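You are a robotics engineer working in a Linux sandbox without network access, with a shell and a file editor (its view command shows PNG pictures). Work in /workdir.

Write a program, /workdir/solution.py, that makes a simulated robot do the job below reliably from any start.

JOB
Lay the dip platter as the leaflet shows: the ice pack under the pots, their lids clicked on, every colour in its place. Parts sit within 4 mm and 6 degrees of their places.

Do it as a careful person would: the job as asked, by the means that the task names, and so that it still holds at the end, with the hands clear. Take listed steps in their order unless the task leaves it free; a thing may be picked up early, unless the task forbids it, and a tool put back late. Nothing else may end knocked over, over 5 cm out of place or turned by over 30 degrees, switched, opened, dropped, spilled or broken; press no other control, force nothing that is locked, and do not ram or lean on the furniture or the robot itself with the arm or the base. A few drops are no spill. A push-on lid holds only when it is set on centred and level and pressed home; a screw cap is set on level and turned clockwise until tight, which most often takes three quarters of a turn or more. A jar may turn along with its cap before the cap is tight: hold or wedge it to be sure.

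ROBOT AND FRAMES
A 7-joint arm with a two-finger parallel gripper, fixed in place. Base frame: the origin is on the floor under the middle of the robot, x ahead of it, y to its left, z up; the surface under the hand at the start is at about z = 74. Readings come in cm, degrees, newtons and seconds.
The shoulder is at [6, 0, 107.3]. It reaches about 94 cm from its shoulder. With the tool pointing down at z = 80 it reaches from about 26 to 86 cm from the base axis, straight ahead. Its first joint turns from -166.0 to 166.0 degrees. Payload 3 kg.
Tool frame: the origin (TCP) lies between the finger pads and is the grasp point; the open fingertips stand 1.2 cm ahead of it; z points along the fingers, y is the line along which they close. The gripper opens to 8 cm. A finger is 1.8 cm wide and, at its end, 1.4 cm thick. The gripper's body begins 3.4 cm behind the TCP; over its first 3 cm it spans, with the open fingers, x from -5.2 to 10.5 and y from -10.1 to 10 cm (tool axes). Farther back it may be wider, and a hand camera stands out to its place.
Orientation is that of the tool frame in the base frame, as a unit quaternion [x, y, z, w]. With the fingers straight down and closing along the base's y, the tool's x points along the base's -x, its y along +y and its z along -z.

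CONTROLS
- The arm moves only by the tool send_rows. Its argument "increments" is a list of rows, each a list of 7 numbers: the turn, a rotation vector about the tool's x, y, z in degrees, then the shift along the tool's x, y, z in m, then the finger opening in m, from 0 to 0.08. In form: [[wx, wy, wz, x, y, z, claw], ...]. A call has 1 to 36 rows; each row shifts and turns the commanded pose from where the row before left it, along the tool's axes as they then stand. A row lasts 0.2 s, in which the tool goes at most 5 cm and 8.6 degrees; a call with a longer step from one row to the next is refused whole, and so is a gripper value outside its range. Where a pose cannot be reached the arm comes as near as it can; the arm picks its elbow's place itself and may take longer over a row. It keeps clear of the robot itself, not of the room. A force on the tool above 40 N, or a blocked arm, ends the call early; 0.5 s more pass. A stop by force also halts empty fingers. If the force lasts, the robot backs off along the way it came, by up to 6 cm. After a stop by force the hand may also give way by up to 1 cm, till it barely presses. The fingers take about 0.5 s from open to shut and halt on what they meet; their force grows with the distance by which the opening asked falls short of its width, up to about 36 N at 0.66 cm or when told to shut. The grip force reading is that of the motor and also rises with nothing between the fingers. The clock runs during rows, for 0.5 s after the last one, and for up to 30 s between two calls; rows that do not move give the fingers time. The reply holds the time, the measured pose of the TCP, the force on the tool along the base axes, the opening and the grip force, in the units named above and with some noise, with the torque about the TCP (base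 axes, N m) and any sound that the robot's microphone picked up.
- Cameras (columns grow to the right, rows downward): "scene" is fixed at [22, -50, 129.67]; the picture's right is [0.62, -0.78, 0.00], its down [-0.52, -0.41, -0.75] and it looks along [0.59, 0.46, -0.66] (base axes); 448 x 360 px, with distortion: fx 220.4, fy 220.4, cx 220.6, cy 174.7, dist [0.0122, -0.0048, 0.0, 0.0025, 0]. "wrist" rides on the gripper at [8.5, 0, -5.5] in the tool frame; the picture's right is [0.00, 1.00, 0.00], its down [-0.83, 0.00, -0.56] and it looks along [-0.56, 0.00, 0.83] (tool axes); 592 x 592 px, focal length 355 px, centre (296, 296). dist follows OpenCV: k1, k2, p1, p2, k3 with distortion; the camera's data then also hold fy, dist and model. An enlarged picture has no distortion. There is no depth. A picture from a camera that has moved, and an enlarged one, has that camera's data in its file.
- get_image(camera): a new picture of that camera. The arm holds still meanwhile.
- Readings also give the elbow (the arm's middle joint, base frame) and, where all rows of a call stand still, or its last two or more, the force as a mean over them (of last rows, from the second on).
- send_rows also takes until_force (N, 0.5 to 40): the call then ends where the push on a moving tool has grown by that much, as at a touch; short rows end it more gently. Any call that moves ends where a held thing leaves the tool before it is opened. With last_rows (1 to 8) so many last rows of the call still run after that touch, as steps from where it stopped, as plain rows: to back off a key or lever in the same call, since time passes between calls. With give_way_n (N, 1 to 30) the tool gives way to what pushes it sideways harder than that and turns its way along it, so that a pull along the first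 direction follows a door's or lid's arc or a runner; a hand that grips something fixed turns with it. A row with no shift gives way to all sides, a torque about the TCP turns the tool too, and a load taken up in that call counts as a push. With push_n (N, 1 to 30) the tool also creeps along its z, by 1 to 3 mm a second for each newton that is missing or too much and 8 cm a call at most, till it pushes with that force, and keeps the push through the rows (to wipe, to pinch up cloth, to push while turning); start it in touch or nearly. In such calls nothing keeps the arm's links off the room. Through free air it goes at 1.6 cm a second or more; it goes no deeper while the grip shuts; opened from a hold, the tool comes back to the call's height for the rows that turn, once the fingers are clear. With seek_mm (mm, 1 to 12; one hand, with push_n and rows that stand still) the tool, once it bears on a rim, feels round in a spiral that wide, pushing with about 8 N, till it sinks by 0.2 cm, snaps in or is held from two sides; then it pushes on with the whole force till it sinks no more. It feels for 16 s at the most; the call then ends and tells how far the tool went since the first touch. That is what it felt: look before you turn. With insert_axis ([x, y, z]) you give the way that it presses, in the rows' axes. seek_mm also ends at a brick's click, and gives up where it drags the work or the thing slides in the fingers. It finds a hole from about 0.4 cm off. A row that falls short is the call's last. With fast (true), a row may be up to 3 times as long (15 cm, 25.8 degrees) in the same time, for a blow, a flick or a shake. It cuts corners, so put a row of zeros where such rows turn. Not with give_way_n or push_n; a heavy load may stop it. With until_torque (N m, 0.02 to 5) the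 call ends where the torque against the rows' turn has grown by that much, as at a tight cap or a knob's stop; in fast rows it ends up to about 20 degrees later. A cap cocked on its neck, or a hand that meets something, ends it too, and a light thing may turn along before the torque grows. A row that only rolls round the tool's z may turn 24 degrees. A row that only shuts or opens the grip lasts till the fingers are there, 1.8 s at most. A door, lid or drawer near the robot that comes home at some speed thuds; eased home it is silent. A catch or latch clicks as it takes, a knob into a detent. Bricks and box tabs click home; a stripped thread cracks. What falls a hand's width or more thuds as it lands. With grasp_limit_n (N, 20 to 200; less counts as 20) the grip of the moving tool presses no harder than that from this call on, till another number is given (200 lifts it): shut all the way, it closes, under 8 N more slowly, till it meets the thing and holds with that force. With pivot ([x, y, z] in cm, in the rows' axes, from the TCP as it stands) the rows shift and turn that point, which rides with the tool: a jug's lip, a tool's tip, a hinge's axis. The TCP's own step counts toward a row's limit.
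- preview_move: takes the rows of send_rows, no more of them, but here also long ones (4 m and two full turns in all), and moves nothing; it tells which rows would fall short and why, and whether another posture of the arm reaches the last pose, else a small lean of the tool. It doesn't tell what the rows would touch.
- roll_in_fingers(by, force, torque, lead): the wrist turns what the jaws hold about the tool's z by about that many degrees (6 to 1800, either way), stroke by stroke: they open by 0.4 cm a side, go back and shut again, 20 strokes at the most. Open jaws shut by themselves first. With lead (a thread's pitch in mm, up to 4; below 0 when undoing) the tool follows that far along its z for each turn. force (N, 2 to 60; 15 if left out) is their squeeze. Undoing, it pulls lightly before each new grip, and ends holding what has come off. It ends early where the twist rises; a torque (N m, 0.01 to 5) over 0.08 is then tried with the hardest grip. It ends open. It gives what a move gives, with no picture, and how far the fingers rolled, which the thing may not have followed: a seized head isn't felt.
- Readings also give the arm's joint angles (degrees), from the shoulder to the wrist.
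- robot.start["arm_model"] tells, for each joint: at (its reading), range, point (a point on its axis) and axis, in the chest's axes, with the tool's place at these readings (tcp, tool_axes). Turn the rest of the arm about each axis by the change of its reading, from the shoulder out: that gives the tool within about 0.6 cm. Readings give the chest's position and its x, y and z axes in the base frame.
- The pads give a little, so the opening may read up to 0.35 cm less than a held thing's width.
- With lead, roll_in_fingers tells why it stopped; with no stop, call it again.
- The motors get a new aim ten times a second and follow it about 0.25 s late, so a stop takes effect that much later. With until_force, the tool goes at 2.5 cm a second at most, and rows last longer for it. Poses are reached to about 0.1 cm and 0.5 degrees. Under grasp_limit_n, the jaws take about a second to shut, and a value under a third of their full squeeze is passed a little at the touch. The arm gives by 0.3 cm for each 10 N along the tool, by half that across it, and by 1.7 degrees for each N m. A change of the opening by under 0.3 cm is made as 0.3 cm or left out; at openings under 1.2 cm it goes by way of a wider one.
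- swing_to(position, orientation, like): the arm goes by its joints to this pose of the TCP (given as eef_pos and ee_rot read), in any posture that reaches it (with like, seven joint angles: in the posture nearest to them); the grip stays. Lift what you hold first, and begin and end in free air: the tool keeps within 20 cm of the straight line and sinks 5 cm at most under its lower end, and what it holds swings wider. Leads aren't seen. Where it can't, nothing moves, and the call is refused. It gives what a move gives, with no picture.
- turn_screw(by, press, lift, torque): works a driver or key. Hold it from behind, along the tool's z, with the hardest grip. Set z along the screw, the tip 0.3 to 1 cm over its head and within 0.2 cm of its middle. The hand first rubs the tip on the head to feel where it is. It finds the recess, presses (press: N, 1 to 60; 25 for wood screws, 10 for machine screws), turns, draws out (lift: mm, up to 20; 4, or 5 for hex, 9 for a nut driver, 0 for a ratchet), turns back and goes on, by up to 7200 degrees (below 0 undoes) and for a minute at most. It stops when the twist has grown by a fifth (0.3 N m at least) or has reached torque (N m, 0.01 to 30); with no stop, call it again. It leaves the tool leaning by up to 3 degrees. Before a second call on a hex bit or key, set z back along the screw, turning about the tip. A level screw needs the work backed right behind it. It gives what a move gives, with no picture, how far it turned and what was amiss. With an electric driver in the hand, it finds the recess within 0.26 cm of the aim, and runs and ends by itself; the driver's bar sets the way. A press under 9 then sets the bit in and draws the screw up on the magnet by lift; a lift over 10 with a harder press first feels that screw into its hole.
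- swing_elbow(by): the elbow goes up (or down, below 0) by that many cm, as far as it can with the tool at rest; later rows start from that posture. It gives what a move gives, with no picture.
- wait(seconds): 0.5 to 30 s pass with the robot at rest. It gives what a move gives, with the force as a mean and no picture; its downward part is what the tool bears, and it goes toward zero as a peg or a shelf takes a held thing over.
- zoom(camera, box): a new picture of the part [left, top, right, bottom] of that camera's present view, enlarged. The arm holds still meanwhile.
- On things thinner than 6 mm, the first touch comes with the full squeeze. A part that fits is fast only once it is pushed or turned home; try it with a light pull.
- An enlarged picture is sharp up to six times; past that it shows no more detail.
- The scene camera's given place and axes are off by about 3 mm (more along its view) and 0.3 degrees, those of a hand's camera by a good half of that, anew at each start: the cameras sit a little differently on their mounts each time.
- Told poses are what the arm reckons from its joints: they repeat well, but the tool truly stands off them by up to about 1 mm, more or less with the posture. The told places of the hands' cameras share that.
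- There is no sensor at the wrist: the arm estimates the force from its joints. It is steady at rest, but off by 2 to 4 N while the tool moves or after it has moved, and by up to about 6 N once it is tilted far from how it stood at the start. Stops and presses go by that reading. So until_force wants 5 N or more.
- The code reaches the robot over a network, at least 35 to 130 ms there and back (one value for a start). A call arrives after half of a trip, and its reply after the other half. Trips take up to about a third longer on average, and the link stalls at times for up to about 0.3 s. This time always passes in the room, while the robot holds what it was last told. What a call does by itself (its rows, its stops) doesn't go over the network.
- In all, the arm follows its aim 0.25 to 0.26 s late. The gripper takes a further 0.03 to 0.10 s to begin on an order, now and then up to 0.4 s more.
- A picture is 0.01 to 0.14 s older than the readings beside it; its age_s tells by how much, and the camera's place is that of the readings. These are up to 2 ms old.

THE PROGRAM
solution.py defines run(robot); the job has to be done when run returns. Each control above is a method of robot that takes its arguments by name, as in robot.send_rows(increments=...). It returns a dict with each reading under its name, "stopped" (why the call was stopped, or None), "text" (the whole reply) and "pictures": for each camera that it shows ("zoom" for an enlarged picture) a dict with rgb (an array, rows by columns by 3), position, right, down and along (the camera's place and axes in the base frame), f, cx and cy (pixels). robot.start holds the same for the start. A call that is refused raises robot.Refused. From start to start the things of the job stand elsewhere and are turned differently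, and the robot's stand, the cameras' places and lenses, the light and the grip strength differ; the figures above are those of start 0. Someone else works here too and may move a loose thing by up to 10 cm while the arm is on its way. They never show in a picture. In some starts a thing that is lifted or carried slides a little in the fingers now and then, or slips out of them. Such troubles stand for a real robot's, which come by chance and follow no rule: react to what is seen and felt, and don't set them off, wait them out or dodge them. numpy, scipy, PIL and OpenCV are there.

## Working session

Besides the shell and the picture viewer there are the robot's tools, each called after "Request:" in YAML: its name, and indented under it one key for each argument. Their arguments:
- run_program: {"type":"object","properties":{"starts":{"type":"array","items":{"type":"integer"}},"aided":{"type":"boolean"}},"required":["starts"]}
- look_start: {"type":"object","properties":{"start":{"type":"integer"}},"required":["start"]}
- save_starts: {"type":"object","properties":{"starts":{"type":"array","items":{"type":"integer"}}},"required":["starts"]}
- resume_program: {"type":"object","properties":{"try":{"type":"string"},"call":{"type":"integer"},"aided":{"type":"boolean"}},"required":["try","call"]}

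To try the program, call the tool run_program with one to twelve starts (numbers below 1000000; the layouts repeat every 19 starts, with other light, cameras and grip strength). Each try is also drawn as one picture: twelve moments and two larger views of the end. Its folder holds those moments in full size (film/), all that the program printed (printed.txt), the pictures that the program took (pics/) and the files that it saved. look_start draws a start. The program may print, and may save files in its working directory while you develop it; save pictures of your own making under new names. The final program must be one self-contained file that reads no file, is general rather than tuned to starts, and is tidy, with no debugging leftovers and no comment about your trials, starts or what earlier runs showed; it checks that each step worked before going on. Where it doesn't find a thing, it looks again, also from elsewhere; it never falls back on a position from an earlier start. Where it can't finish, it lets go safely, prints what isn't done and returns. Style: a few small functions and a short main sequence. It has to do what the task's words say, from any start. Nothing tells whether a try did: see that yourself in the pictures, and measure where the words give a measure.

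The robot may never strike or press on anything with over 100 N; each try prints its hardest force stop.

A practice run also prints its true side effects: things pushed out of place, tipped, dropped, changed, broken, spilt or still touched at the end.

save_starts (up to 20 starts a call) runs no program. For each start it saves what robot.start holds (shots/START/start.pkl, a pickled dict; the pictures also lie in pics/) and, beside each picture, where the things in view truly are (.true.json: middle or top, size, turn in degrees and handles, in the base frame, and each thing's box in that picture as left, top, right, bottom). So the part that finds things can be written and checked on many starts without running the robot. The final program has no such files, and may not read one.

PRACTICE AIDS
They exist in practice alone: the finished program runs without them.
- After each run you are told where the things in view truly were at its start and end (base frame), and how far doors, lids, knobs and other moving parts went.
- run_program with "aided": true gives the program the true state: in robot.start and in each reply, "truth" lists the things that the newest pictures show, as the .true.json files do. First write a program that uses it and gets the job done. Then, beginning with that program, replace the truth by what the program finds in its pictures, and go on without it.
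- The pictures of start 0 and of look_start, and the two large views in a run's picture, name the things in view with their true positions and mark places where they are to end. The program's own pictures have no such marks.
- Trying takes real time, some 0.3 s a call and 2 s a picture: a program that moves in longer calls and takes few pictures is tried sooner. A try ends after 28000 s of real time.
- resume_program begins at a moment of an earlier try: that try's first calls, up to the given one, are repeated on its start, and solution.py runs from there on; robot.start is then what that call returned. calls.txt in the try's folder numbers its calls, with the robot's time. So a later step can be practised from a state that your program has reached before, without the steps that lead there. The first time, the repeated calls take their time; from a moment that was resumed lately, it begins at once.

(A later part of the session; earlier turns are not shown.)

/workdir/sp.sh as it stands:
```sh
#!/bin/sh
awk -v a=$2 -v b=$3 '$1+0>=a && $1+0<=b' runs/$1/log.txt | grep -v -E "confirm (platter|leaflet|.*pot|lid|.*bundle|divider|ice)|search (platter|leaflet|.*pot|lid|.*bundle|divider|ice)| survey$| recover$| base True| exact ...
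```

```bash
cd /workdir && cat src/50_arm.py src/60_survey.py src/70_plan.py
```

```text
# ---------------------------------------------------------------- the arm

SHOULDER = np.array([6, 0, 107.3])


class Setback(Exception):
    """A step did not work."""


def tool_at(x, y, z, heading, lean_x=0.0, lean_y=0.0):
    return pose((x, y, z), turn((lean_x, lean_y, 0)) @ turn(heading * EZ) @ DOWN)


def wrist_turn(tools):
    """How far the hand is turned from facing away from the robot, and that bearing."""
    bearing = np.degrees(np.arctan2(tools[..., 1, 3], tools[..., 0, 3]))
    heading = np.degrees(np.arctan2(-tools[..., 1, 0] - tools[..., 0, 1], tools[..., 1, 1] - tools[..., 0, 0]))
    return (heading - bearing + 135) % 360 - 135, bearing


def stance(tool):
    """The arguments of tool_at for this pose; between two of them the wrist stays within its range."""
    heading = sum(wrist_turn(tool))
    return np.r_[tool[:3, 3], heading, between(tool_at(0, 0, 0, heading), tool)[3:5]]


def strain(tools):
    """How awkward each pose is for the arm; infinite where it is out of reach."""
    fingers = tools[:, :3, 2]
    flange = tools[:, :3, 3] - 20.7 * fingers - SHOULDER
    reach = np.hypot(dot(flange, fingers), norm(np.cross(flange, fingers), axis=1) - 8.8)
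    lean, (twist, _) = np.degrees(np.arccos(np.clip(-fingers[:, 2], -1, 1))), wrist_turn(tools)
    cost = (lean / 14) ** 2 + (twist / 150) ** 2 + 2 * np.maximum(reach - 68.5, 0)
    return np.where((25 + lean / 4.5 < reach) & (reach < 70.3) & (lean < 58) & (abs(twist - 46) < 146 - lean / 4), cost, np.inf)


def within_reach(tool):
    """The pose, drawn in towards the robot if it is too far off."""
    while np.isinf(strain(tool[None])[0]) and norm(tool[:2, 3]) > 60:
        tool = shifted(tool, -0.5 * unit(tool[:3, 3] * (1, 1, 0)))
    return tool


def hand_points(opening):
    return np.vstack([fingers_shape(round(opening, 1)).surface, palm_shape().surface])


class Arm:
    def __init__(self, robot):
        self.robot, self.opening, self.load, self.heard = robot, 8.0, None, ""
        self.note(robot.start)
        self.aim = self.pose
        self.mount = inv(self.pose) @ camera_of(robot.start["pictures"]["wrist"])
        self.camera_fix, self.gain, self.tangled = pose(), 1.0, False

    def note(self, reply):
        self.pose = pose(reply["eef_pos"], Rotation.from_quat(reply["ee_rot"]).as_matrix())
        self.width, self.force = reply["width"], np.array(reply["wrist_force"])
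        self.heard += str(reply.get("heard") or "")

    def follow(self, path, **options):
        """Runs through the poses, one to a row. False if a force stopped it."""
        steps = [(between(a, b).reshape(2, 3) @ a[:3, :3]) for a, b in zip([self.aim, *path], path)]
        rows = [[*swing, *shift / 100, self.opening / 100] for shift, swing in steps]
        for first in range(0, len(rows), 36):
            reply = self.robot.send_rows(increments=np.array(rows[first:first + 36]).tolist(), **options)
            self.note(reply)
            self.aim = self.pose if reply["stopped"] or "push_n" in options else path[first:first + 36][-1]
            if self.load and (self.width < 0.5 * self.load.width or "left the tool" in str(reply["stopped"])):
                self.load.part.pose, self.load = self.pose @ self.load.pose, None
                raise Setback("it slipped out of the fingers")
            if reply["stopped"]:
                return False
        return True

    def move(self, goal, step=4.0):
        """Goes straight to goal, easing in and out."""
        a, b = stance(self.aim), stance(goal)
        count = int(1.5 * max(norm(b[:3] - a[:3]) / step, norm(b[3:] - a[3:]) / 7.5)) + 2
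        shares = np.linspace(0, 1, count + 1)[1:]
        if not self.follow([tool_at(*(a + (b - a) * share)) for share in shares ** 2 * (3 - 2 * shares)]):
            raise Setback("the hand met something")
        if (gap(self.pose, goal) > (0.8, 4)).any():
            self.aim, self.tangled = self.pose, True
            raise Setback("the arm fell short")

    def move_exactly(self, goal):
        self.move(goal, 1.5)
        for _ in range(2):
            if (gap(self.pose, goal) > (0.04, 0.3)).any():
                self.follow([nudged(self.aim, between(self.pose, goal))] * 2)

    def lower(self, depth, step=0.25):
        """Goes down by depth or until it touches; tells how much of the way is left."""
        count, floor = int(depth / step) + 1, self.pose[2, 3] - depth
        self.follow([shifted(self.aim, -depth * (k + 1) / count * EZ) for k in range(count)], until_force=6)
        return self.pose[2, 3] - floor

    def feel_in(self):
        """Feels round for the way down where the held part bears on a rim; tells how far it sank."""
        height = self.pose[2, 3]
        self.follow([self.aim] * 2, push_n=9, seek_mm=4, insert_axis=(-self.aim[2, :3]).tolist())
        return height - self.pose[2, 3]

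    def lift(self, height):
        self.move(within_reach(shifted(self.aim, height * EZ)), 1.5)

    def grip(self, opening, **options):
        self.opening = opening
        self.follow([self.aim], **options)

    def untangle(self, height):
        """Takes the hand up to this height and swings the arm back into the posture that it began in."""
        start = self.robot.start
        with suppress(Setback):
            self.lift(max(height - self.pose[2, 3], 0))
        if self.pose[2, 3] > height - 8:
            with suppress(self.robot.Refused):
                self.note(self.robot.swing_to(position=[*start["eef_pos"][:2], height], orientation=start["ee_rot"], like=start["joint angles"]))
        self.aim, self.tangled = self.pose, False

    def travel(self, goal, relief):
        """Goes up, across and down to goal, just high enough to clear everything, even if the load slides."""
        if self.tangled:
            self.untangle(relief.ground + 34)
        a, b = stance(self.aim), stance(goal)
        points, spare = hand_points(max(self.width, self.opening)), 1.5
        if self.load:
            points, spare = np.vstack([points, carry(self.load.pose, self.load.part.shape.surface[::3])]), self.load.part.kind.sag
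        way = np.array([tool_at(*at) for at in np.linspace(a, b, 40)])
        height = max((way[:, 2, 3] + relief.rise(way, points)[:, -1]).max() + spare, relief.ground + 6.5 - (way[:, 2, :3] @ points.T).min())
        for at in a, b:
            self.move(within_reach(tool_at(*at[:2], max(height, at[2]), *at[3:])))
        if height > b[2]:
            self.move(goal, 2.0)

    def picture(self):
        self.note(self.robot.wait(seconds=0.5))
        self.aim = self.pose
        return self.robot.get_image(camera="wrist")["pictures"]["wrist"]

    def view_of(self, picture):
        camera = camera_of(picture)
        return View(picture, camera @ self.camera_fix, camera @ inv(self.mount), self.width, self.gain)

    def look(self):
        return self.view_of(self.picture())

    def pose_to_see(self, point, distance, axes):
        """The pose with these axes from which the camera looks at the point."""
        return pose(point - axes @ carry(self.mount, distance * EZ), axes)


# ---------------------------------------------------------------- looking the table over

VANTAGES = [(-24, 24, 36, -25, 0), (-1, 30, 32, -12, 0), (0, 0, 30, -12, 0),      # x, y, distance, lean, heading
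            (11, 0, 30, -20, 80), (2, -30, 34, -12, 0), (-21, -28, 36, -25, 0)]


def calibrate(arm, pictures):
    """Corrects the camera's given place by where the fingers show, and its colours by their grey."""
    fixes, views = [], [arm.view_of(picture) for picture in pictures]
    arm.gain *= FINGER_GREY / np.median(np.vstack([view.rgb[-120:][~view.free[-120:]] for view in views]), 0)
    for view in views:
        seen, _ = fit(Thing("fingers", finger_edges(arm.width), view.hand.pose), [view], [], [0.2] * 3 + [0.1] * 3, view.camera)
        fixes.append(between(pose(), inv(view.camera) @ view.hand.pose @ inv(seen) @ view.camera))
    arm.camera_fix = arm.camera_fix @ nudged(pose(), np.median(fixes, 0))


def find_boards(arm, table):
    """Finds the grey boards from high up."""
    boards, pictures = table.boards, []
    arm.lift(114 - arm.pose[2, 3])
    for bearings in (-40, 5, 50), (75, 28, -18, -65):
        for bearing in bearings:
            arm.move(flat(6, yaw=bearing) @ tool_at(44, 0, 116, 0, 0, 8))
            pictures.append(arm.picture())
        calibrate(arm, pictures)
        views = [arm.view_of(picture) for picture in pictures]
        guesses = strewn(flat(z=74), (15, -70), (90, 80), 200000)
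        boards.pose, sure = best_pose(boards, guesses[dot(guesses[:, :2, 0], guesses[:, :2, 3]) > 42], views, [])
        if sure > 0.45:
            boards.pose = flat(*boards.pose[:3, 3], yaw_of(boards.pose))
            return views
    raise Setback("the boards were not found")


def look_from(arm, table, point, distance, lean, heading=0):
    """A view of a point that is given in the boards' frame."""
    station = table.boards.pose
    tool = arm.pose_to_see(carry(station, point), distance, (station @ tool_at(0, 0, 0, heading) @ pose(axes=turn(-lean * EY)))[:3, :3])
    with suppress(Setback):
        arm.travel(within_reach(tool), table.relief())
    return arm.look()


def survey(arm, table, things, views=()):
    """Finds these things, looking again from other sides for those that do not show."""
    views = list(views)
    for aside in 0, 35, -35:
        arm.grip(8.0)
        new = [look_from(arm, table, (x, y, 2), distance, lean, heading + aside) for x, y, distance, lean, heading in VANTAGES]
        table.boards.pose, _ = fit(table.boards, new[1:], table.others(table.boards), (0.5, 0.5, 0.3, 0.01, 0.01, 0.6))
        things = [thing for thing in things if not table.search(thing, views[-2:] + new)]
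        views += new
        if not things:
            return views
    raise Setback(f"the {things[0].name} was not found")


def best_order(view, leaflet, things, spots, size):
    """The things in the order in which their colours show at these spots of the leaflet's drawing."""
    def colour_at(points):
        return view.read(view.rgb, view.project(carry(leaflet.pose, DRAWING + DRAWING_SCALE * points))).mean(0)

    paper = colour_at(np.vstack([grid((-8, y, 0), (8, y, 0), (9, 1, 1)) for y in (-17, 17)]))
    patches = np.float32([[colour_at(spot + grid(-size, size, (7, 7, 1))) / paper for spot in spots]])
    hue, saturation, _ = cv2.cvtColor(patches, cv2.COLOR_RGB2HSV)[0].T
    known = np.array([list(COLOURS.values())[int(thing.shape.skin[-1, 6])] for thing in things])
    miss = abs(saturation * np.exp(1j * np.radians(hue)) - (known[:, 2:4].mean(1) * np.exp(1j * np.radians(known[:, 0])))[:, None]) ** 2
    order = min(permutations(range(len(things))), key=lambda order: miss[order, range(len(spots))].sum())
    return [things[k] for k in order]


def read_leaflet(arm, table):
    """Gives every part its place, the coloured ones as the leaflet's view from above has them."""
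    leaflet, platter, parts = table.leaflet, table.platter, table.parts
    for heading in 0, 20, -20:
        view = look_from(arm, table, carry(inv(table.boards.pose) @ leaflet.pose, DRAWING), 28, 15, heading)
        if table.confirm(leaflet, [view]) or table.search(leaflet, [view]):
            break
    else:
        raise Setback("the leaflet could not be read")
    holes, lanes = grid((0, -8.8, 0), (0, 8.8, 0), (1, 3, 1)), grid((-4.6, -10.56, 0.8), (-4.6, 10.56, 0.8), (1, 5, 1))
    parts["pots"] = best_order(view, leaflet, parts["pots"], holes + 5 * EX, np.array([1, 1, 0]))
    parts["bundles"] = best_order(view, leaflet, parts["bundles"], lanes * (1, 1, 0), np.array([2.5, 1, 0]))
    holder, = parts["holder"]
    places = {
        "ice": [(platter, flat(5, 0, 0.8))], "holder": [(platter, flat(5, 0, 4))],
        "pots": [(holder, pose(hole - 1.4 * EZ)) for hole in holes], "lids": [(pot, flat(z=4.45)) for pot in parts["pots"]],
        "spoons": [(holder, flat(0, y, -1.4)) for y in (4.4, -4.4)], "dividers": [(platter, flat(-4.6, y, 0.8, 90)) for y in SLOTS],
        "bundles": [(platter, pose(lane)) for lane in lanes],
    }
    for sort in parts:
        for part, (base, place) in zip(parts[sort], places[sort]):
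            part.base, part.place = base, place
            base.fitting.append(part)


# ---------------------------------------------------------------- choosing a grasp

PLAYS = {2: -1, 1: 0, 0.5: 3, 0.25: 12}              # how much wider than the part the fingers open, and its drawback
TIGHTNESS = np.array([np.inf, 12, 6, 2.5, 0.8, 0])   # the drawback of clearing none, one or more of the margins
TIPS = flat(z=-1.2)                                  # the tool as seen from the fingertips
DETOUR = 14                                          # that of putting a part down for a new grasp


@dataclass
class Load:
    """A part and how it is held, or is to be held."""
    part: Thing
    pose: np.ndarray          # in the tool's frame
    width: float
    opening: float
    twin: np.ndarray          # how it is turned at its goal
    spot: np.ndarray = None   # where it is put down, if not in its place
    aside: bool = False       # whether it is only moved out of the way
    cost: float = 0.0
    view: View = None         # how it looked in the fingers at that pose

    @property
    def grasp(self):
        return self.part.pose @ inv(self.pose)

    @property
    def target(self):
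        return (self.part.goal if self.spot is None else self.spot) @ self.twin @ inv(self.pose)

    def lowest(self, relief):
        """The target, raised as far as the fingers need to open there."""
        return shifted(self.target, max(0, relief.rise(self.target[None], hand_points(self.width + 0.6))[0, 1] + 0.05) * EZ)


@lru_cache(None)
def grasps_of(part):
    """The tool's poses, in the part's frame, that hold it without hitting it; their widths, drawbacks and offsets."""
    found = []
    for (core, line, width, drawback, offset), angle, side in product(part.kind.grips, np.arange(0, 360, 7.5), (-1, 1)):
        fingers = turn(angle * line) @ unit(np.cross(line, EX if abs(line[0]) < 0.5 else EY))
        grasp = pose(core - 0.6 * fingers, np.column_stack([np.cross(side * line, fingers), side * line, fingers]))
        points = carry(grasp, hand_points(width + 0.6)[::2])
        if not part.shape.hides(points, points, 0.12).any():
            found.append((grasp, width, drawback - part.kind.grips[0].drawback, offset))
    return [np.array(column) for column in zip(*found)]


def costs_at(tools, relief, openings, slack=0.0):
    """For each pose of the tool, how awkward and how tight it is there; it may stay higher by slack."""
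    poses, (openings, slack) = tools.reshape(-1, 4, 4), (np.broadcast_to(each, tools.shape[:-2]).ravel() for each in (openings, slack))
    costs = np.where(openings <= 8, strain(poses), np.inf)
    for opening in np.unique(openings):
        chosen = np.flatnonzero(np.isfinite(costs) & (openings == opening))
        for some in np.array_split(chosen, len(chosen) // 200 + 1):
            excess = relief.rise(poses[some], hand_points(opening)) + 0.08 - slack[some, None]
            costs[some] += TIGHTNESS[(excess < 0).sum(1)] + 8 * np.clip(excess[:, 1] + 1, 0, slack[some])
    return costs.reshape(tools.shape[:-2])


def spots_for(table, part):
    """Where the part may be put down for a while: the spot, its turns there, how far it may drop, the drawback."""
    station, others, detour = table.boards.pose, table.others(part), DETOUR * (1 + 2 * part.detours)
    seats = [station @ seat for seat in part.kind.seats]
    free = [seat for seat in seats if all(gap(seat, other.pose)[0] > 2 for other in table.others())]
    turns = np.array(ALL_TURNS)
    spots = [(seat, turns[::3] if part.kind.peg else np.array(part.kind.twins), 0, detour) for seat in free]
    bare = np.array([station @ pose(place) for place in grid((-31, -36, 0), (-20, 36, 0), (5, 25, 1))])
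    room = np.vstack([radius * circle(24) for radius in np.linspace(0, 5 + np.ptp(part.shape.surface, axis=0).max() / 2, 7)])
    crowded, distance = Relief(station, others).rise(bare, room)[:, -1], norm(bare[:, :2, 3], axis=1)
    spot = bare[np.argmin(norm(bare[:, :2, 3] - part.pose[:2, 3], axis=1) + 100 * crowded + 10 * np.maximum(50 - distance, 0))]
    as_it_is = shifted(part.pose, -top_of(part, part.pose) * (1, 1, 0) - carry(part.pose, part.shape.surface)[:, 2].min() * EZ)
    askew = 9 * (1 - turns[:, 0, 0]) / len(part.kind.twins)
    for stand, cost in [*zip(part.kind.stands, askew + np.c_[0, 4, 16, 16].T), (as_it_is, 40)]:
        spots.append((spot, turns @ stand, is_thin(part, stand), detour + (detour + 11) * bool(seats) + cost))
    return spots


def top_of(part, at):
    """The point on top of the part's middle, or of its ends by turns, if it lay at this pose."""
    points, ends = carry(at, part.shape.surface), part.kind.ends
    middle = (carry(at, ends[part.strokes % len(ends)]) if ends else points.mean(0))[:2]
    return np.append(middle, points[norm(points[:, :2] - middle, axis=1) < 1.5, 2].max())


def is_thin(part, at):
    """Whether it lies so flat that the fingertips meet the ground before they are well round it."""
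    return np.ptp(carry(at, part.shape.surface)[:, 2]) < 1.35


def plan_for(table, part, tool, aside=False, ignore=None, inertia=0.3):
    """The best grasp that takes the part to its place, or to a free spot if that is much easier; or None.
    inertia is the drawback of turning the tool."""
    grasps, widths, drawbacks, offsets = grasps_of(part)
    twins, relief = np.array(part.kind.twins), table.relief(part, ignore)
    tools = part.pose @ twins[:, None] @ grasps
    plays = list(PLAYS)[not part.misses:]
    spare = abs(tools[..., 2, :3]) @ (0.9, 0, 0.6) + 0.05 - offsets       # how much higher the pads still catch it
    for slack in is_thin(part, part.pose) * spare, spare:
        picks = np.array([costs_at(tools, relief, widths + play, slack) + PLAYS[play] for play in plays])
        if np.isfinite(picks).any():
            break
    picks += sum(8 * np.exp(-norm(tools - miss, axis=(2, 3)) ** 2) for miss in part.misses)
    picks = (picks + inertia * norm(tools[..., :3, :3] - tool[:3, :3], axis=(2, 3)) + drawbacks).reshape(-1, len(grasps))
    usable = np.flatnonzero(np.isfinite(picks.min(0)))
    best, lowest = None, np.inf
    for spot, turns, drop, cost in [(None, twins, part.kind.drop, 0)] * (not aside) + spots_for(table, part):
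        if picks.min() + np.min(cost) < lowest:
            puts = costs_at((part.goal if spot is None else spot) @ turns[:, None] @ grasps[usable], relief, widths[usable] + 0.6, drop)
            puts += np.reshape(cost, (-1, 1))
            totals = picks.min(0)[usable] + puts.min(0)
            k, grasp = totals.argmin(), usable[totals.argmin()]
            play, twin = divmod(picks[:, grasp].argmin(), len(twins))
            if totals[k] < lowest:
                lowest, opening = totals[k], widths[grasp] + plays[play]
                at = shifted(tools[twin, grasp], np.clip(relief.rise(tools[twin, [grasp]], hand_points(opening))[0, 0], 0, slack[twin, grasp]) * EZ)
                best = Load(part, inv(at) @ part.pose, widths[grasp], opening, turns[puts[:, k].argmin()] @ inv(twins[twin]), spot, aside, lowest)
    return best


def next_load(table, waiting, tool):
    """The plan for an easy one of these parts; if none can be grasped, for a loose one that is in the way; or None."""
    loads = []
    for load in filter(None, (plan_for(table, part, tool) for part in waiting)):
        loads.append(load)
        if load.cost < 10:
            break
    if loads:
        return min(loads, key=lambda load: load.cost)
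    for part, other in product(waiting, table.loose):
        if other is not part and not other.laid and gap(part.pose, other.pose)[0] < 16 and plan_for(table, part, tool, ignore=other):
            if load := plan_for(table, other, tool, aside=True):
                return load
    return None


def tips_on(part, relief, tool, stroke):
    """The best pose for the nearly shut fingertips on top of the part and all along the stroke, and its drawback."""
    top, shifts = top_of(part, part.pose), [0 * EZ, *0.6 * circle(6 * np.any(stroke))]
    choices = list(product(shifts, range(0, 360, 15), (0, -15, 15)))
    tools = np.array([flat(*top + shift, yaw_of(part.pose) + yaw) @ tool_at(0, 0, 0, 0, 0, lean) @ TIPS for shift, yaw, lean in choices])
    costs = costs_at(np.array([tools, pose(stroke * np.ones(3)) @ tools]), relief, 1.0, 0.4).mean(0)
    costs += 0.3 * norm(tools - tool, axis=(1, 2)) + [abs(lean) + 15 * norm(shift) for shift, _, lean in choices]
    return tools[costs.argmin()], costs.min()


def freeing_stroke(table, part, tool):
    """The way to slide a part to where it can be grasped, or else nearest to its place."""
    start, relief, options = part.pose, table.relief(part), []
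    for stroke in np.vstack([far * circle(8, yaw_of(table.platter.pose)) for far in (0.7, 1.8, 3.5, 6.5)]):
        path = np.array([shifted(start, share * stroke) for share in np.linspace(0, 1, 12)])
        rises = relief.rise(path, part.shape.surface[::3])[:, 0]
        if rises.max() < max(rises[0], 0) + 0.3 and np.isfinite(tips_on(part, relief, tool, stroke)[1]):
            part.pose = table.at_rest(part, path[-1])[0]
            load = plan_for(table, part, tool)
            options.append((load.cost + norm(stroke) if load else 1000 + gap(part.pose, part.goal)[0], stroke))
            part.pose = start
    if not options:
        raise Setback("the fingers cannot get at it")
    return min(options, key=lambda option: option[0] + RANDOM.uniform(0, 3 * part.strokes))[1]
```

```bash
cd /workdir && cat src/80_job.py
```

```text
# ---------------------------------------------------------------- taking a part

HOVER = 7.0                                       # how far over its work the hand stops to look
SEATING = np.array([0.1, 0.04, 0.1, 1, 1, 1])     # how far off the plan a part may sit in the fingers,
SWAY = np.array([0.15, 0.08, 0.15, 1, 1.5, 1])    # and off a guess once it has swung there


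def hover_over(arm, table, load):
    """Goes over the part until it shows where it is expected; gives the plan for it as it lies."""
    for inertia in 1, 4, 16:
        over = shifted(load.grasp, HOVER * EZ)
        arm.opening = max(load.opening, 4.0)
        doubtful = load.part.misses or load.part in table.parts["ice"]
        second = [look_at(arm, table, load.part, 26, 50 * bool(load.part.misses))] if doubtful else []
        arm.travel(within_reach(over), table.relief())
        if not table.confirm(load.part, [*second, arm.look()], 0.5):
            raise Setback("it is not where it was")
        if not (load := plan_for(table, load.part, arm.pose, load.aside, inertia=inertia)):
            raise Setback("no grasp is free")
        if (gap(over, shifted(load.grasp, HOVER * EZ)) < (2.0, 20)).all():
            return load
    arm.travel(within_reach(shifted(load.grasp, HOVER * EZ)), table.relief())
    return load


def pick_up(arm, table, load):
    part, arm.opening = load.part, load.opening
    part.misses.append(load.grasp)
    arm.move_exactly(shifted(load.grasp, 3.0 * EZ))
    deeper = 0.2 * is_thin(part, part.pose)
    if arm.lower(3.0 + deeper, 0.4) > 0.4 + deeper:
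        raise Setback("the fingers met something")
    arm.grip(0.0, grasp_limit_n=part.kind.squeeze)
    if not 0.75 * load.width - 0.1 < arm.width < load.width + 0.35:
        arm.grip(load.opening)
        part.doubts.append(part.pose)
        raise Setback("the fingers did not close on it")
    load.pose = shifted(load.pose, (inv(arm.pose) @ load.grasp)[:3, 3] * (1, 0, 1))
    load.view = arm.look()
    arm.load, arm.heard, part.laid, part.pressed = load, "", False, False
    arm.lift(2.5)


def in_hand(load, view, near, spread):
    """The held part's pose in the tool's frame as the view shows it, and how surely."""
    tool = view.hand.pose
    at, share = fit(Thing(load.part.name, load.part.shape, tool @ near), [view], [], spread, tool)
    return inv(tool) @ at, share


def follow_slide(load, view):
    """Notes it if the part has slid in the fingers: each of the two pictures has to speak for its own pose."""
    def share(view, at):
        return in_hand(load, view, at, SEATING / 10)[1]

    old, down = in_hand(load, load.view, load.pose, SEATING)[0], unit(-view.hand.pose[2, :3] * (1, 0, 1))
    slid = [shifted(old, far * way) for way in ([down] if down[2] > 0.97 else [down, EZ]) for far in np.arange(0.15, load.part.kind.sag, 0.05)]
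    new = max(slid, key=lambda at: share(view, at))
    if min(share(load.view, old) - share(load.view, new), share(view, new) - share(view, old)) > 0.08:
        load.pose, load.view = new @ inv(old) @ load.pose, view
    seen, sure = in_hand(load, view, load.pose, SEATING)
    if sure > 0.78 and not load.part.kind.drop:
        load.pose = seen


def follow_swing(load, view):
    """Finds a peg in the fingers anew, slid and swung as it may be, unless it shows where it is expected."""
    def rank(seen):
        slide, swing = (load.pose @ inv(seen[0]))[:3, 3], gap(seen[0], load.pose)[1]
        return seen[1] - 0.01 * norm(slide) - 0.08 * norm(np.cross(slide, down)) - np.interp(swing, (0, 6, 36), (0, 0.06, 0.11))

    found, down = [in_hand(load, view, load.pose, SEATING)], unit(-view.hand.pose[2, :3] * (1, 0, 1))
    if found[0][1] < 0.72:
        for aside, far, angle in product((-0.4, 0, 0.4), np.arange(-0.6, load.part.kind.sag, 0.3), range(-32, 33, 4)):
            found.append(in_hand(load, view, pose(axes=turn(angle * EY)) @ shifted(load.pose, far * down + aside * np.cross(EY, down)), SWAY))
    load.pose, _ = max(found, key=rank)


# ---------------------------------------------------------------- putting it down

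def find_base(table, part, view):
    """Sees where exactly the thing is that the part belongs in or on; False if it should show and does not."""
    base, others = part.base, table.others(part.base)
    if edges_in_view(view, base, [view.hand, *others])[-1] < 0.15:
        return True
    spread = (0.2, 0.2, 0.01, 0.01, 0.01, 0.5) if part.kind.clicks else (0.45, 0.45, 0.08, 0.01, 0.01, 1.2)
    at, share = fit(base, [view], others, spread)
    if share > table.SURE:
        base.move_to(at)
    return share > table.SURE


def hook_on(arm, lid, tool):
    """Brings a lid down tilted, draws its low side against the pot and levels it, so that it cannot catch on the rim."""
    way = unit(np.cross(EZ, tool[:3, 1]))
    low = pose(lid.goal[:3, 3] + 2.4 * way)

    def tilted(angle, by=0):
        return shifted(nudged(low, np.r_[0, 0, 0, angle * np.cross(EZ, way)]) @ inv(low) @ tool, by)

    arm.move_exactly(tilted(10, 0.3 * way + 1.3 * EZ))
    arm.lower(1.1, 0.2)
    arm.follow([shifted(arm.aim, -slide * way) for slide in (0.2, 0.4, 0.55)], until_force=6)
    arm.follow([tilted(angle, (arm.aim - tilted(10))[:3, 3]) for angle in (8, 6, 4, 2, 0)], until_force=6)
    arm.follow([shifted(tool, (arm.aim - tool)[2, 3] * EZ)], until_force=6)


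def sticks_in(view, mouth):
    """Whether the wooden handle shows in the mouth of a socket and not in front of it, where that is in sight."""
    def wooden(points):
        pixels = view.project(mouth + points)
        return np.sign(view.read(view.colours, pixels)[view.read(view.free, pixels), list(COLOURS).index("wood")] - 0.5).sum()

    front = unit((view.camera[:3, 3] - mouth) * (1, 1, 0))
    return wooden(np.linspace(0.1 * EZ, 0.8 * EZ, 5)) >= 0 >= wooden(front - np.linspace(0.1 * EZ, 0.8 * EZ, 5))


def poke_in(arm, load, tool, depth):
    """Lowers a peg into a socket of this depth; tells whether it went in. Where it meets the rim, the height of the touch
    shows how far along the line of sight the picture misled, and it is tried at small steps from there."""
    foot = (tool @ load.pose)[:3, 3]
    sight, over = unit(foot - (tool @ arm.mount)[:3, 3]), shifted(tool, (depth + 1) * EZ)
    arm.move_exactly(over)
    if (left := arm.lower(depth + 1.1, 0.2)) > depth - 1.1:
        longer = np.clip(left - depth, -0.8, 0.8)
        over = shifted(over, (left - depth) * EZ + longer * sight[2] * sight * (1, 1, 0))
        for step in 0, 0.14, -0.14, 0.28, -0.28, 0.42, -0.42:
            arm.lift(over[2, 3] - arm.aim[2, 3])
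            arm.move_exactly(shifted(over, step * unit(sight * (1, 1, 0))))
            if (left := arm.lower(depth + 1, 0.15)) < depth - 1.1:
                break
    return left < depth - 1.1 and (load.spot is None and left < 0.6 or sticks_in(arm.look(), foot + depth * EZ))


def go_in(arm, load, relief, aside):
    """Lowers the held part, gently from where it comes near anything; tells how far short it stopped."""
    part, tool = load.part, load.lowest(relief)
    if part.kind.clicks and load.spot is None:
        hook_on(arm, part, shifted(tool, aside))
        return arm.lower(max(arm.pose[2, 3] - tool[2, 3], 0) + 0.1, 0.2)
    if part.kind.peg and (depth := relief.rise((tool @ load.pose)[None], [0 * EZ])[0, 0]) > 1:
        return 0 if poke_in(arm, load, shifted(tool, aside / 2), depth) else depth
    early = max(relief.rise((tool @ load.pose)[None], part.shape.surface[::3])[0, 3], 0.8) + 0.7
    arm.move_exactly(shifted(tool, aside + early * EZ))
    left = arm.lower(early + 0.1 * np.allclose(tool, load.target))
    return left - arm.feel_in() if left > part.kind.short and part.kind.feels and load.spot is None else left


def likely_miss(load, relief, left):
    """A guess at the way in which the held part is off, from how far short it was stopped."""
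    at = load.lowest(relief) @ load.pose
    ways = circle(8, yaw_of(at))
    rises = relief.rise(np.array([shifted(at, 0.4 * way) for way in ways]), load.part.shape.surface)[:, 0]
    return ways[np.argmin(abs(rises - left) + RANDOM.uniform(0, 0.4, len(ways)))]


def put_down(arm, table, load):
    """Brings the part into its place or onto its spot, and lets go once it is in."""
    relief, aside = table.relief(load.part), np.zeros(3)
    if load.part.kind.from_front and load.spot is None:
        arm.travel(shifted(load.target, table.platter.pose[:3, :3] @ (-13, 0, 4)), relief)
    for _ in range(4):
        tool = load.lowest(relief)
        height = max(relief.rise((tool @ load.pose)[None], load.part.shape.surface[::3])[0, 2], 1) + 4.5
        arm.travel(within_reach(shifted(tool, height * EZ)), relief)
        view = arm.look()
        (follow_swing if load.part.kind.peg else follow_slide)(load, view)
        load.part.pose = view.hand.pose @ load.pose
        if load.spot is None and not find_base(table, load.part, view):
            raise Setback("its place has moved")
        relief = table.relief(load.part)
        if (left := go_in(arm, load, relief, aside)) < load.part.kind.short:
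            return let_go(arm, table, load)
        aside = -0.2 * likely_miss(load, relief, left)
        arm.lift(3)
    raise Setback("it does not go in")


def let_go(arm, table, load):
    arm.load, part = None, load.part
    arm.grip(min(load.width + 0.6, 8.0))
    if load.spot is None:
        part.move_to(part.goal)
    else:
        part.move_to(table.at_rest(part, load.target @ load.pose)[0])
        part.detours += 1
    arm.lift(HOVER)


def misplacement(part):
    """How far the part is from its place, in cm and in degrees."""
    middle = pose(part.shape.surface.mean(0))
    far, angle = gap(part.pose @ middle, part.goal @ middle)
    return far, np.degrees(norm(part.pose[:3, 2] - part.goal[:3, 2])) if len(part.kind.twins) in (1, len(ALL_TURNS)) else angle


def in_place(part):
    """A loose part has to lie close to its place; the others are held there once they are in."""
    far, angle = misplacement(part)
    if part.kind.room:
        return far < part.kind.room + 0.025 * part.nudges and angle < 5
    return far < 0.48 * (1 + part.laid) and angle < 5 * (1 + part.laid)


def look_at(arm, table, part, distance, heading):
    return look_from(arm, table, carry(inv(table.boards.pose), top_of(part, part.pose)) * (1, 1, 0) + 2 * EZ, distance, -10, heading)


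def check(arm, table, part):
    """Sees how the part lies that is under the hand; a divider shows only its edge from there."""
    views = [arm.look()]
    if part in table.parts["dividers"]:
        views.append(look_at(arm, table, part, 21, 50))
    if not (table.confirm(part, views, 0.25) or table.confirm(part, views, 0.6)):
        raise Setback("it is not where it was put")
    if misplacement(part)[0] < 3:
        find_base(table, part, views[0])


# ---------------------------------------------------------------- pressing it home

def hover_tips(arm, table, part, stroke=0):
    """Brings the nearly shut fingertips over the part; gives the point on it that they aim at."""
    tool, _ = tips_on(part, table.relief(part), arm.pose, stroke)
    arm.opening = 1.0
    arm.travel(shifted(tool, HOVER * EZ), table.relief())
    return (tool @ inv(TIPS))[:3, 3]


def touch(arm, point, early=0.8):
    """Sets the fingertips on the point, going gently from so far over it; tells how far over it they touch."""
    arm.move_exactly(pose(point + (0.1 + early) * EZ, arm.aim[:3, :3]) @ TIPS)
    return arm.lower(early + 0.8, 0.2) - 0.8


def rub(arm, stops):
    """Draws the fingertips through these offsets while they press down lightly, as far as that goes easily."""
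    pressing = shifted(arm.aim, -0.13 * EZ)
    arm.follow([pressing] * 2)
    for stop in stops:
        arm.follow([shifted(pressing, shift) for shift in np.linspace((arm.aim - pressing)[:3, 3], stop, 5)[1:]], until_force=8)


def press_on(arm, table, lid):
    """Presses the lid with the fingertips until it clicks."""
    top, idle, lid.pressed = hover_tips(arm, table, lid), arm.force[2], True
    touch(arm, top)
    for _ in range(10):
        if "snap" in arm.heard or arm.force[2] - idle > 29:
            break
        arm.follow([shifted(arm.aim, -0.25 * EZ)])
    arm.lift(HOVER)
    if "snap" not in arm.heard:
        raise Setback("it did not click on")


def lies_flat(arm, table, pack):
    """Feels whether the ice pack lies on the floor of its bed; if not, rubs it to and fro so that it falls off its ledge."""
    hover_tips(arm, table, pack)
    flat_down = touch(arm, top_of(pack, pack.goal), 2.5) < 0.33
    if not flat_down:
        rub(arm, (pack.goal - pack.pose)[:3, 3] * (0.7, 0.7, 0) + 0.6 * np.array([EX, -EX, EY, -EY]) @ pack.goal[:3, :3].T)
        pack.pose = pack.goal
    arm.lift(HOVER)
    return flat_down


def inspect(arm, table, part):
    """Takes a close look at a part that is about in its place; tells whether it is."""
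    hover_tips(arm, table, part)
    check(arm, table, part)
    return in_place(part)


def draw_home(arm, table, part):
    """Draws a part that lies loose in its compartment to the middle, with the fingertips on top of it."""
    if not inspect(arm, table, part):
        part.nudges += 1
        length = np.ptp(part.shape.surface, axis=0)
        arms = np.outer((0, -0.35, 0.35), length * (length == length.max()))
        strokes = carry(part.goal, arms + part.shape.surface.mean(0)) - carry(part.pose, arms + part.shape.surface.mean(0))
        k = np.argmax(norm(strokes, axis=1) - (0, 0.12, 0.12))
        stroke = (strokes[k] + part.kind.rolls * part.pose[:3, 1] * (strokes[k] @ part.pose[:3, 1])) * (1, 1, 0)
        touch(arm, top_of(part, part.pose) + part.pose[:3, :3] @ arms[k] - stroke / 4)
        rub(arm, [stroke + 0.06 * unit(stroke)])
        arm.lift(HOVER)
        part.pose = nudged(part.pose, between(part.pose, part.goal) / 2)
        check(arm, table, part)


def dislodge(arm, table, part):
    """Draws a part that cannot be grasped where it lies some way along, with the fingertips on top of it."""
    stroke = freeing_stroke(table, part, arm.pose)
    touch(arm, hover_tips(arm, table, part, stroke), 1.5)
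    arm.follow([shifted(arm.aim, share * stroke) for share in np.linspace(0, 1, 20)], push_n=8)
    arm.lift(HOVER)
    part.pose, part.strokes = shifted(part.pose, stroke), part.strokes + 1
    raise Setback("no grasp was free, so it was drawn aside")


# ---------------------------------------------------------------- the job

def put_aside(arm, table, load):
    """Puts what the hand holds on the handiest free spot."""
    options, relief = [], table.relief(load.part)
    for spot, turns, slack, cost in spots_for(table, load.part):
        costs = cost + costs_at(spot @ turns @ inv(load.pose), relief, load.width + 0.6, slack)
        options.append((costs.min(), spot, turns[costs.argmin()]))
    _, load.spot, load.twin = min(options, key=lambda option: option[0])
    put_down(arm, table, load)


def find_again(arm, table, part):
    """Looks for the part all over the table, and then from near, from two sides; gives the views."""
    near = []
    for _ in range(3):
        views = survey(arm, table, [part], near)
        near = [look_at(arm, table, part, 22, heading) for heading in (-30, 40)]
        if table.confirm(part, near, 0.5, 0.5 if part.kind.peg else table.SURE):      # wooden edges are easily taken for a spoon
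            return views
        part.doubts.append(part.pose)
    raise Setback("it is lost")


def find_gone(arm, table, things):
    if things:
        with suppress(Setback):
            survey(arm, table, things)


def recover(arm, table, part):
    """Frees the hand and sees where the part, its place and their neighbours are now."""
    for _ in range(3):
        with suppress(Setback):
            if arm.load:
                put_aside(arm, table, arm.load)
            arm.grip(min(arm.width + 0.4, 8.0))
            if arm.pose[2, 3] < table.boards.pose[2, 3] + 20:
                arm.lift(HOVER)
            return find_gone(arm, table, table.refresh(find_again(arm, table, part), part))
    raise Setback(f"the {part.name} {'could not be put down' if arm.load else 'is lost'}")


def carry_over(arm, table, load):
    load = hover_over(arm, table, load)
    pick_up(arm, table, load)
    put_down(arm, table, load)
    check(arm, table, load.part)


def bring_home(arm, table, part):
    """Does what is left to do for a part that lies in its place, or nearly."""
    if part.kind.clicks:
        press_on(arm, table, part)
    elif part in table.parts["ice"] and not lies_flat(arm, table, part):
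        return check(arm, table, part)
    elif not in_place(part):
        draw_home(arm, table, part)
    part.laid = in_place(part)


def is_done(table, part):
    """The ice pack is out of sight and out of reach once the holder is on."""
    return part.laid and (in_place(part) or part in table.parts["ice"] and table.parts["holder"][0].laid)


def is_nearly_home(part):
    reach = max(0.6 * part.kind.drop, 0.75 if part.kind.room and part.nudges < 2 else 0)
    return misplacement(part)[0] < reach or in_place(part) and not part.pressed


def is_astray(table, part):
    """Whether it lies on the platter where it does not belong, in the way of the others."""
    return (abs(carry(inv(table.platter.pose), top_of(part, part.pose))[:2]) < (10, 14)).all() and not is_nearly_home(part)


def lay_all(arm, table, parts):
    """Lays the parts of one step, and sets right what goes wrong on the way."""
    for _ in range(4 * len(parts) + 12):
        if not (waiting := [part for part in parts if not is_done(table, part)]):
            return
        waiting = [part for part in waiting if is_astray(table, part)] or waiting
        part = min(waiting, key=lambda part: misplacement(part)[0])
        try:
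            if is_nearly_home(part):
                bring_home(arm, table, part)
            elif load := next_load(table, waiting, arm.pose):
                part = load.part
                carry_over(arm, table, load)
            else:
                dislodge(arm, table, part)
        except Setback as setback:
            print(f"{part.name}: {setback}")
            recover(arm, table, part)
    raise Setback(f"the {part.name} could not be laid")


def look_over(arm, table):
    """Looks at the platter from two sides, and closely at what seems out of place; tells whether all is in place."""
    arm.grip(8.0)
    middle = carry(inv(table.boards.pose), table.platter.pose[:3, 3] + 3 * EZ)
    find_gone(arm, table, table.refresh([look_from(arm, table, middle + (0, y, 0), 24, -20) for y in (6, -6)]))
    with suppress(Setback):
        return all(is_done(table, part) or misplacement(part)[0] < 2 and inspect(arm, table, part) for part in table.loose)
    return False


def give_up(arm, table, reason):
    """Sets down what the hand holds, takes the hand clear and tells what is left to do."""
    with suppress(Setback, arm.robot.Refused):
        if arm.load:
            put_aside(arm, table, arm.load)
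    with suppress(Setback, arm.robot.Refused):
        if arm.load:
            arm.lower(arm.pose[2, 3] - table.boards.pose[2, 3])
        arm.load = None
        arm.grip(min(arm.width + 1, 8.0))
        arm.lift(HOVER)
    left = [part.name for part in table.loose if not is_done(table, part)]
    print(f"Not finished: {reason}. Not laid: {', '.join(left)}.")


def run(robot):
    arm, table = Arm(robot), Table()
    try:
        views = find_boards(arm, table)
        table.first_views = survey(arm, table, table.things[1:], views[1:2])
        table.first_finds = [copy(part) for part in table.loose]
        read_leaflet(arm, table)
        for _ in range(3):
            for parts in table.parts.values():
                lay_all(arm, table, parts)
            if look_over(arm, table):
                return print("The platter is laid.")
        raise Setback("parts keep leaving their places")
    except (Setback, robot.Refused) as reason:
        give_up(arm, table, reason)
```

```bash
cd /workdir && ls runs | tail -12; cat hooks.py | head -80; cat drops.py
```

```text
036_start107
036_start108
036_start109
036_start110
037_start111
037_start112
037_start113
037_start114
038_start115
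038_start116
038_start117
038_start118


# ================= DEV HOOKS =================
import pickle as _pk, time as _tm, traceback as _tb
np.set_printoptions(precision=2, suppress=True, linewidth=200)
_D = dict(n=0, truth=[], arm=None, table=None, t0=_tm.time(), calls=0, clock=0)
_LOG = []
def _log(*a): _LOG.append('%3d c%d t%.0f ' % (_D['n'], _D['calls'], _D['clock']) + ' '.join(str(x) for x in a))
def _tname(t): return {'dip spoon':'spoon','white divider':'divider','clear pot lid':'lid','red pepper bundle':'pepper bundle','white radish bundle':'radish bundle','baby corn bundle':'corn bundle','bamboo platter':'platter'}.get(t['name'], t['name'].replace(' dip', ''))
_H = {'platter':4.8,'ice pack':1.8,'pot holder':2.8,'lid':1.4,'spoon':11.2,'divider':2.8}
def _err(thing, at=None):
    at = thing.pose if at is None else at
    c = [t for t in _D['truth'] if _tname(t) == thing.name]
    if not c or at is None: return ''
    mid = carry(at, (0, 0, _H.get(thing.name, 5.2 if 'pot' in thing.name else 3.45) / 2)); t = min(c, key=lambda t: norm(mid - t['centre']))
    if norm(mid - t['centre']) > 4: return '(true far %s)' % np.array(t['centre'])
    S = _D['table'].boards.pose
    return 'ERR %s yaw %.1f tilt %.0f/%.0f' % ((mid - t['centre']) @ S[:3, :3], (yaw_of(at) - t['yaw'] - 90 + 90) % 180 - 90, np.degrees(np.arccos(min(1, at[2, 2]))), t['tilt'])
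def _st(at): return None if at is None else (inv(_D['table'].boards.pose) @ at)[:3, 3]
class _Robot:
    def __init__(s, r): s.r, s.start, s.Refused = r, r.start, r.Refused
    def __getattr__(s, k):
        def call(**kw):
            rep = getattr(s.r, k)(**kw); _D['calls'] += 1; _D['clock'] = rep.get('clock', _D['clock'])
            _D['text'] = rep.get('text', '')
            if k == 'get_image': _D['truth'] = rep.get('truth', [])
            if rep.get('stopped') or rep.get('heard'): _log('   ', k, str(rep.get('stopped'))[:50], rep.get('heard'), 'F', rep.get('wrist_force'), 'w', rep.get('width'), _st(pose(rep['eef_pos'])) if _D['table'].boards.pose is not None else '')
            return rep
        return call
def _wrap(owner, name, after=None, before=None):
    f = getattr(owner, name) if owner else globals()[name]
    def g(*a, **k):
        if before: before(*a, **k)
        try: r = f(*a, **k)
        except Setback as e:
            _log('  !!', name, e); raise
        if after: after(r, *a, **k)
        return r
    setattr(owner, name, g) if owner else globals().__setitem__(name, g)
def _pic(r, arm):
    _D['n'] += 1; t = _D['table']
    _pk.dump(dict(pic={k: v for k, v in r.items() if k != 'rgb'}, jpg=cv2.imencode('.png', r['rgb'])[1], fix=arm.camera_fix, mount=arm.mount, gain=arm.gain, width=arm.width, truth=_D['truth'],
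                  poses=[x.pose for x in t.things], places=[(x.base and t.things.index(x.base), x.place) for x in t.things], load=arm.load and (t.things.index(arm.load.part), arm.load.pose, None)), open('v%03d.pkl' % _D['n'], 'wb'))
_wrap(Arm, 'picture', _pic)
_wrap(Arm, '__init__', lambda r, a, *k: _D.update(arm=a))
_wrap(Table, '__init__', lambda r, t: _D.update(table=t))
_wrap(None, 'judged', lambda r, *a: _D['js'].append(round(float(r[1]), 2)))
_D['js'] = []
def _js(): j = _D['js'][-8:]; _D['js'] = []; return j
_wrap(Table, 'search', lambda r, t, th, v: _log('search', th.name, r, _js(), _st(th.pose), _err(th)))
_wrap(Table, 'confirm', lambda r, t, th, *a: _log('confirm', th.name, r, _js(), _st(th.pose), _err(th), 'off %.2f %.1f' % tuple(misplacement(th)) if th.base and misplacement(th)[0] < 3 else ''))
_wrap(None, 'plan_for', lambda r, t, p, *a, **k: _log('plan', p.name, *(['NONE'] if r is None else ['PARK' if r.spot is not None else '', 'pick', stance(r.grasp)[3:].round(), 'put', stance(r.target)[3:].round(), 'open %.1f' % r.opening])))
_wrap(None, 'in_hand', lambda r, *a: _D['js'].append(round(float(r[1]), 2)))
_wrap(None, 'follow_slide', lambda r, l, v: _log('  inhand', _js()[-6:], 'SLID %s' % between(_D['was'], l.pose) if l.view is v else '', 'w', _D['arm'].width, _err(l.part, v.hand.pose @ l.pose)), lambda l, v: _D.update(was=l.pose))
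_wrap(None, 'follow_swing', lambda r, l, v: _log('  inhand', 'q %.2f n %d' % (_D['js'][0] if len(_D['js']) > 99 else _D['js'][-1], len(_D['js'])), max(_js()), 'SLID %s' % between(_D['was'], l.pose) if (gap(_D['was'], l.pose) > (0.25, 2)).any() else '', 'w', _D['arm'].width, _err(l.part, v.hand.pose @ l.pose)), lambda l, v: _D.update(was=l.pose, js=[]))
_wrap(None, 'poke_in', lambda r, a, l, t, d: _log('  POKE', r, 'depth %.1f' % d, 'at', between(t, a.pose)[:3] @ t[:3, :3]))
_wrap(None, 'fit', lambda r, *a: _D.update(q=r[1]))
_wrap(None, 'go_in', lambda r, a, l, *k: _log('  go_in', r, 'dz %.2f' % (a.pose - l.target)[2, 3]))
_wrap(None, 'rub', lambda r, a, s: _log('  rub', np.array(s)[-1], _st(a.pose), a.force))
_wrap(Arm, 'feel_in', lambda r, a: _log('  FEEL sank %.2f' % r, _D['text'][:160].replace('\n', ' ')))
_wrap(None, 'check', lambda r, a, t, p: _log('CHECK', p.name, 'off %.2f %.1f' % tuple(misplacement(p))))
_wrap(None, 'find_base', lambda r, t, p, v: _log('  base', r, 'q %.2f' % _D['q'], 'vis %.2f' % edges_in_view(v, p.base, [v.hand, *t.others(p.base)])[-1], _st(p.base.pose), _err(p.base)))
_wrap(Arm, 'lower', lambda r, a, *k: _log('  lower', k, 'left %.2f' % r, 'F', a.force))
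_wrap(Arm, 'move_exactly', lambda r, a, g: gap(a.pose, g)[0] > 0.06 and _log('  exact', between(g, a.pose)))
_wrap(None, 'freeing_stroke', lambda r, t, p, *a: _log('STROKE', p.name, r @ t.boards.pose[:3, :3]))
for _n in ('press_on', 'lies_flat', 'recover', 'survey', 'draw_home', 'look_over', 'put_aside'): _wrap(None, _n, None, (lambda n: lambda *a, **k: _log(n))(_n))
_run = run
for _n in ('pick_up', 'put_down', 'hover_over'): _wrap(None, _n)
def run(robot):
    try: _run(_Robot(robot))
    except Exception: print(_tb.format_exc()[-900:]); _log(_tb.format_exc())
    finally:
        print('pics', _D['n'], 'calls', _D['calls'], 'real %.0f' % (_tm.time() - _D['t0']))
        open('log.txt', 'w').write('\n'.join(_LOG) + '\n')

# ---- deliberate drops
_R = np.random.default_rng()
_follow = Arm.follow
def _dfollow(arm, path, **o):
    k = _D.get('count')
    if arm.load and k is not None:
        if k < len(path) and not o:
            _D['count'] = None; part = arm.load.part; part._dropped = getattr(part, '_dropped', 0) + 1
            path = list(path[:k + 2])
            steps = [(between(a, b).reshape(2, 3) @ a[:3, :3]) for a, b in zip([arm.aim, *path], path)]
            rows = [[*sw, *sh / 100, (0 if i < k else min(arm.width + 0.7, 8)) / 100] for i, (sh, sw) in enumerate(steps)]
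            arm.note(arm.robot.send_rows(increments=np.array(rows + [[0] * 6 + rows[-1][-1:]] * 2).tolist())); arm.aim = arm.pose
            _log('DROP', part.name, _st(arm.pose @ arm.load.pose))
            part.pose, arm.load = arm.pose @ arm.load.pose, None
            raise Setback('dropped on purpose')
        _D['count'] = k - len(path)
    return _follow(arm, path, **o)
Arm.follow = _dfollow
def _arm_drop(r, arm, table, load):
    if not getattr(load.part, '_dropped', 0) and _R.random() < _DROP.get(load.part.name.split()[-1], 0): _D['count'] = int(_R.integers(0, 34 if load.part.name == 'spoon' else 22))
_wrap(None, 'pick_up', _arm_drop)
for _n in 'follow_slide', 'follow_swing': _wrap(None, _n, None, lambda *a: _D.update(count=None))
_lay_all, _recover = lay_all, recover
def recover(arm, table, part):
    _D['recs'] = _D.get('recs', 0) + 1
    if _D['recs'] > 9 + 4 * ('bundle' in part.name or part.name == 'divider') or _tm.time() - _D['t0'] > _DROP.get('limit', 6000): raise Setback('too many recoveries')
    _recover(arm, table, part)
_fa = find_again
def find_again(arm, table, part):
    _D['fa'] = _D.get('fa', 0) + 1
    if _D['fa'] > _D['recs'] + 1: raise Setback('cut')
    return _fa(arm, table, part)
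def _try(arm, table, parts):
    _D['recs'] = _D['fa'] = 0
    try: _lay_all(arm, table, parts); return True
    except Setback as e:
        _log('FAILED', e); print('FAILED', e)
        if arm.load or parts[0].name in ('ice pack', 'pot holder') or 'pot' in parts[0].name: raise
def lay_all(arm, table, parts):
    if parts[0].name != 'spoon' or not _DROP.get('cycles'): return _try(arm, table, parts)
    for k, part in enumerate(list(parts)):
        for n in range(_DROP['cycles']):
            if _tm.time() - _D['t0'] > _DROP.get('limit', 6000): break
            part._dropped = 0
            if not _try(arm, table, [part]): break
            _log('RECOVERED', _D['recs'])
            if n + 1 < _DROP['cycles']:
                try: carry_over(arm, table, plan_for(table, part, arm.pose, aside=True)); part.detours = 0; part.misses = part.misses[:1]; part.doubts = []
                except Setback: _D['recs'] = _D['fa'] = 0; recover(arm, table, part)
if len(_DROP) > 1:
    def look_over(arm, table): return True
_lift = Arm.lift
def _slift(arm, height):
    l = arm.load
    if l and height == 2.5 and l.part.name == 'spoon' and l.part.pose[2, 2] > 0.99 and l.width < 1 and l.spot is None and _R.random() < _DROP.get('slide', 0):
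        far = _R.uniform(0.8, 2.4); arm.load = None; arm.grip(arm.width + 0.6); arm.move_exactly(shifted(arm.aim, far * EZ)); arm.grip(0.0, grasp_limit_n=32); arm.load = l
        _log('SLIDE', far, arm.width); _lift(arm, height); l.part._dropped = 1
    else: _lift(arm, height)
Arm.lift = _slift
_wrap(None, 'sticks_in', lambda r, v, s: _log('  STICKS', r, v.read(v.free, v.project(s + np.linspace(0.1 * EZ, 0.8 * EZ, 5))).sum()))
```

```bash
cd /workdir && d=$(ls runs | grep start116 | tail -1); echo $d; cat runs/$d/printed.txt | tail -12; ./sp.sh $d 70 110 | head -70
```

```text
038_start116
spoon: dropped on purpose
spoon: dropped on purpose
spoon: the arm fell short
FAILED the spoon is lost
The platter is laid.
pics 125 calls 738 real 1380
 71 confirm spoon True [..0.67] [ 0.48 -42.02 0.75] ERR [ 0.06 0.03 -0.02] yaw -0.1 tilt 0/0 
 71 plan spoon pick [-45. -0. 0.] put [90. 0. -0.] open 2.9
 72 DROP spoon [ 0.42 -42.16 5.54]
 72 !! put_down dropped on purpose
 78 search spoon True [..0.43] [ 0.5 -42. 0.79] ERR [ 0.11 -0.12 0.05] yaw -0.6 tilt 1/1
 80 confirm spoon True [..0.72] [ 0.47 -41.9 0.79] ERR [ 0.08 -0.01 0.05] yaw -0.6 tilt 1/1 
 80 plan spoon pick [-48. -1. 0.] put [90. -0. -0.] open 2.7
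 82 confirm spoon True [..0.52] [ 0.5 -41.9 0.79] ERR [0.11 0. 0.04] yaw -0.6 tilt 1/1 
 82 plan spoon pick [-48. -1. 0.] put [90. -0. -0.] open 2.7
 84 inhand q 0.73 n 1 0.73 w 0.7 ERR [ 0.05 -0.01 0.02] yaw -0.3 tilt 1/0
 84 POKE True depth 4.2 at [-0.01 0.03 0.08]
 84 go_in 0 dz -0.08
 85 confirm spoon True [..0.51] [5.18 4.63 2.58] ERR [ 0.06 -0.02 0.03] yaw -0.1 tilt 1/0 off 0.17 0.5
 85 CHECK spoon off 0.04 0.5
 85 RECOVERED 1
 85 plan spoon pick [90. 0. -0.] put [90. -0. -0.] open 1.9
 85 !! hover_over the arm fell short
 85 !! recover the spoon is lost
 85 FAILED the spoon is lost
 85 plan divider pick [90. 0. -0.] put [-0. 0. -0.] open 1.4
 86 plan divider pick [90. -0. -0.] put [-0. 0. -0.] open 1.4
 88 inhand [..0.89] w 0.38 ERR [0.04 0.01 0.05] yaw 0.3 tilt 0/1
 88 go_in 0.1601217842102045 dz 0.03
 90 CHECK divider off 0.09 0.2
 90 plan divider pick [90. 0. -0.] put [-0. 0. -0.] open 1.4
 91 plan divider pick [90. 0. -0.] put [-0. 0. -0.] open 1.4
 93 inhand [..0.94] w 0.38 ERR [0.03 0.04 0.06] yaw 0.2 tilt 0/0
 93 go_in 0.050118446350097656 dz -0.02
 95 CHECK divider off 0.23 0.3
 95 plan divider pick [90. 0. -0.] put [-0. 0. -0.] open 1.4
 96 plan divider pick [90. -0. -0.] put [-0. 0. -0.] open 1.4
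 98 inhand [..0.93] w 0.38 ERR [-0.01 0.07 -0. ] yaw -0.4 tilt 0/0
 98 go_in 0.010117492675774997 dz -0.04
100 CHECK divider off 0.07 0.1
100 plan divider pick [90. -0. -0.] put [-0. 0. -0.] open 1.4
101 plan divider pick [90. -0. -0.] put [-0. 0. -0.] open 1.4
103 inhand [..0.9] w 0.38 ERR [0.06 0.11 0.1 ] yaw 0.2 tilt 1/0
103 go_in 0.11011081695556868 dz 0.00
105 CHECK divider off 0.05 0.2
105 plan corn bundle pick [-26. 0. 0.] put [-0. 0. -0.] open 4.3
106 plan corn bundle pick [-26. 0. 0.] put [-0. 0. -0.] open 4.3
108 inhand [..0.63] w 3.39 
108 go_in 0.04000000000000625 dz 1.48
109 CHECK corn bundle off 0.11 0.4
109 plan radish bundle pick [ 0. -0. 0.] put [-0. 0. -0.] open 3.9
110 plan radish bundle pick [-0. -0. -0.] put [-0. 0. -0.] open 3.9
```

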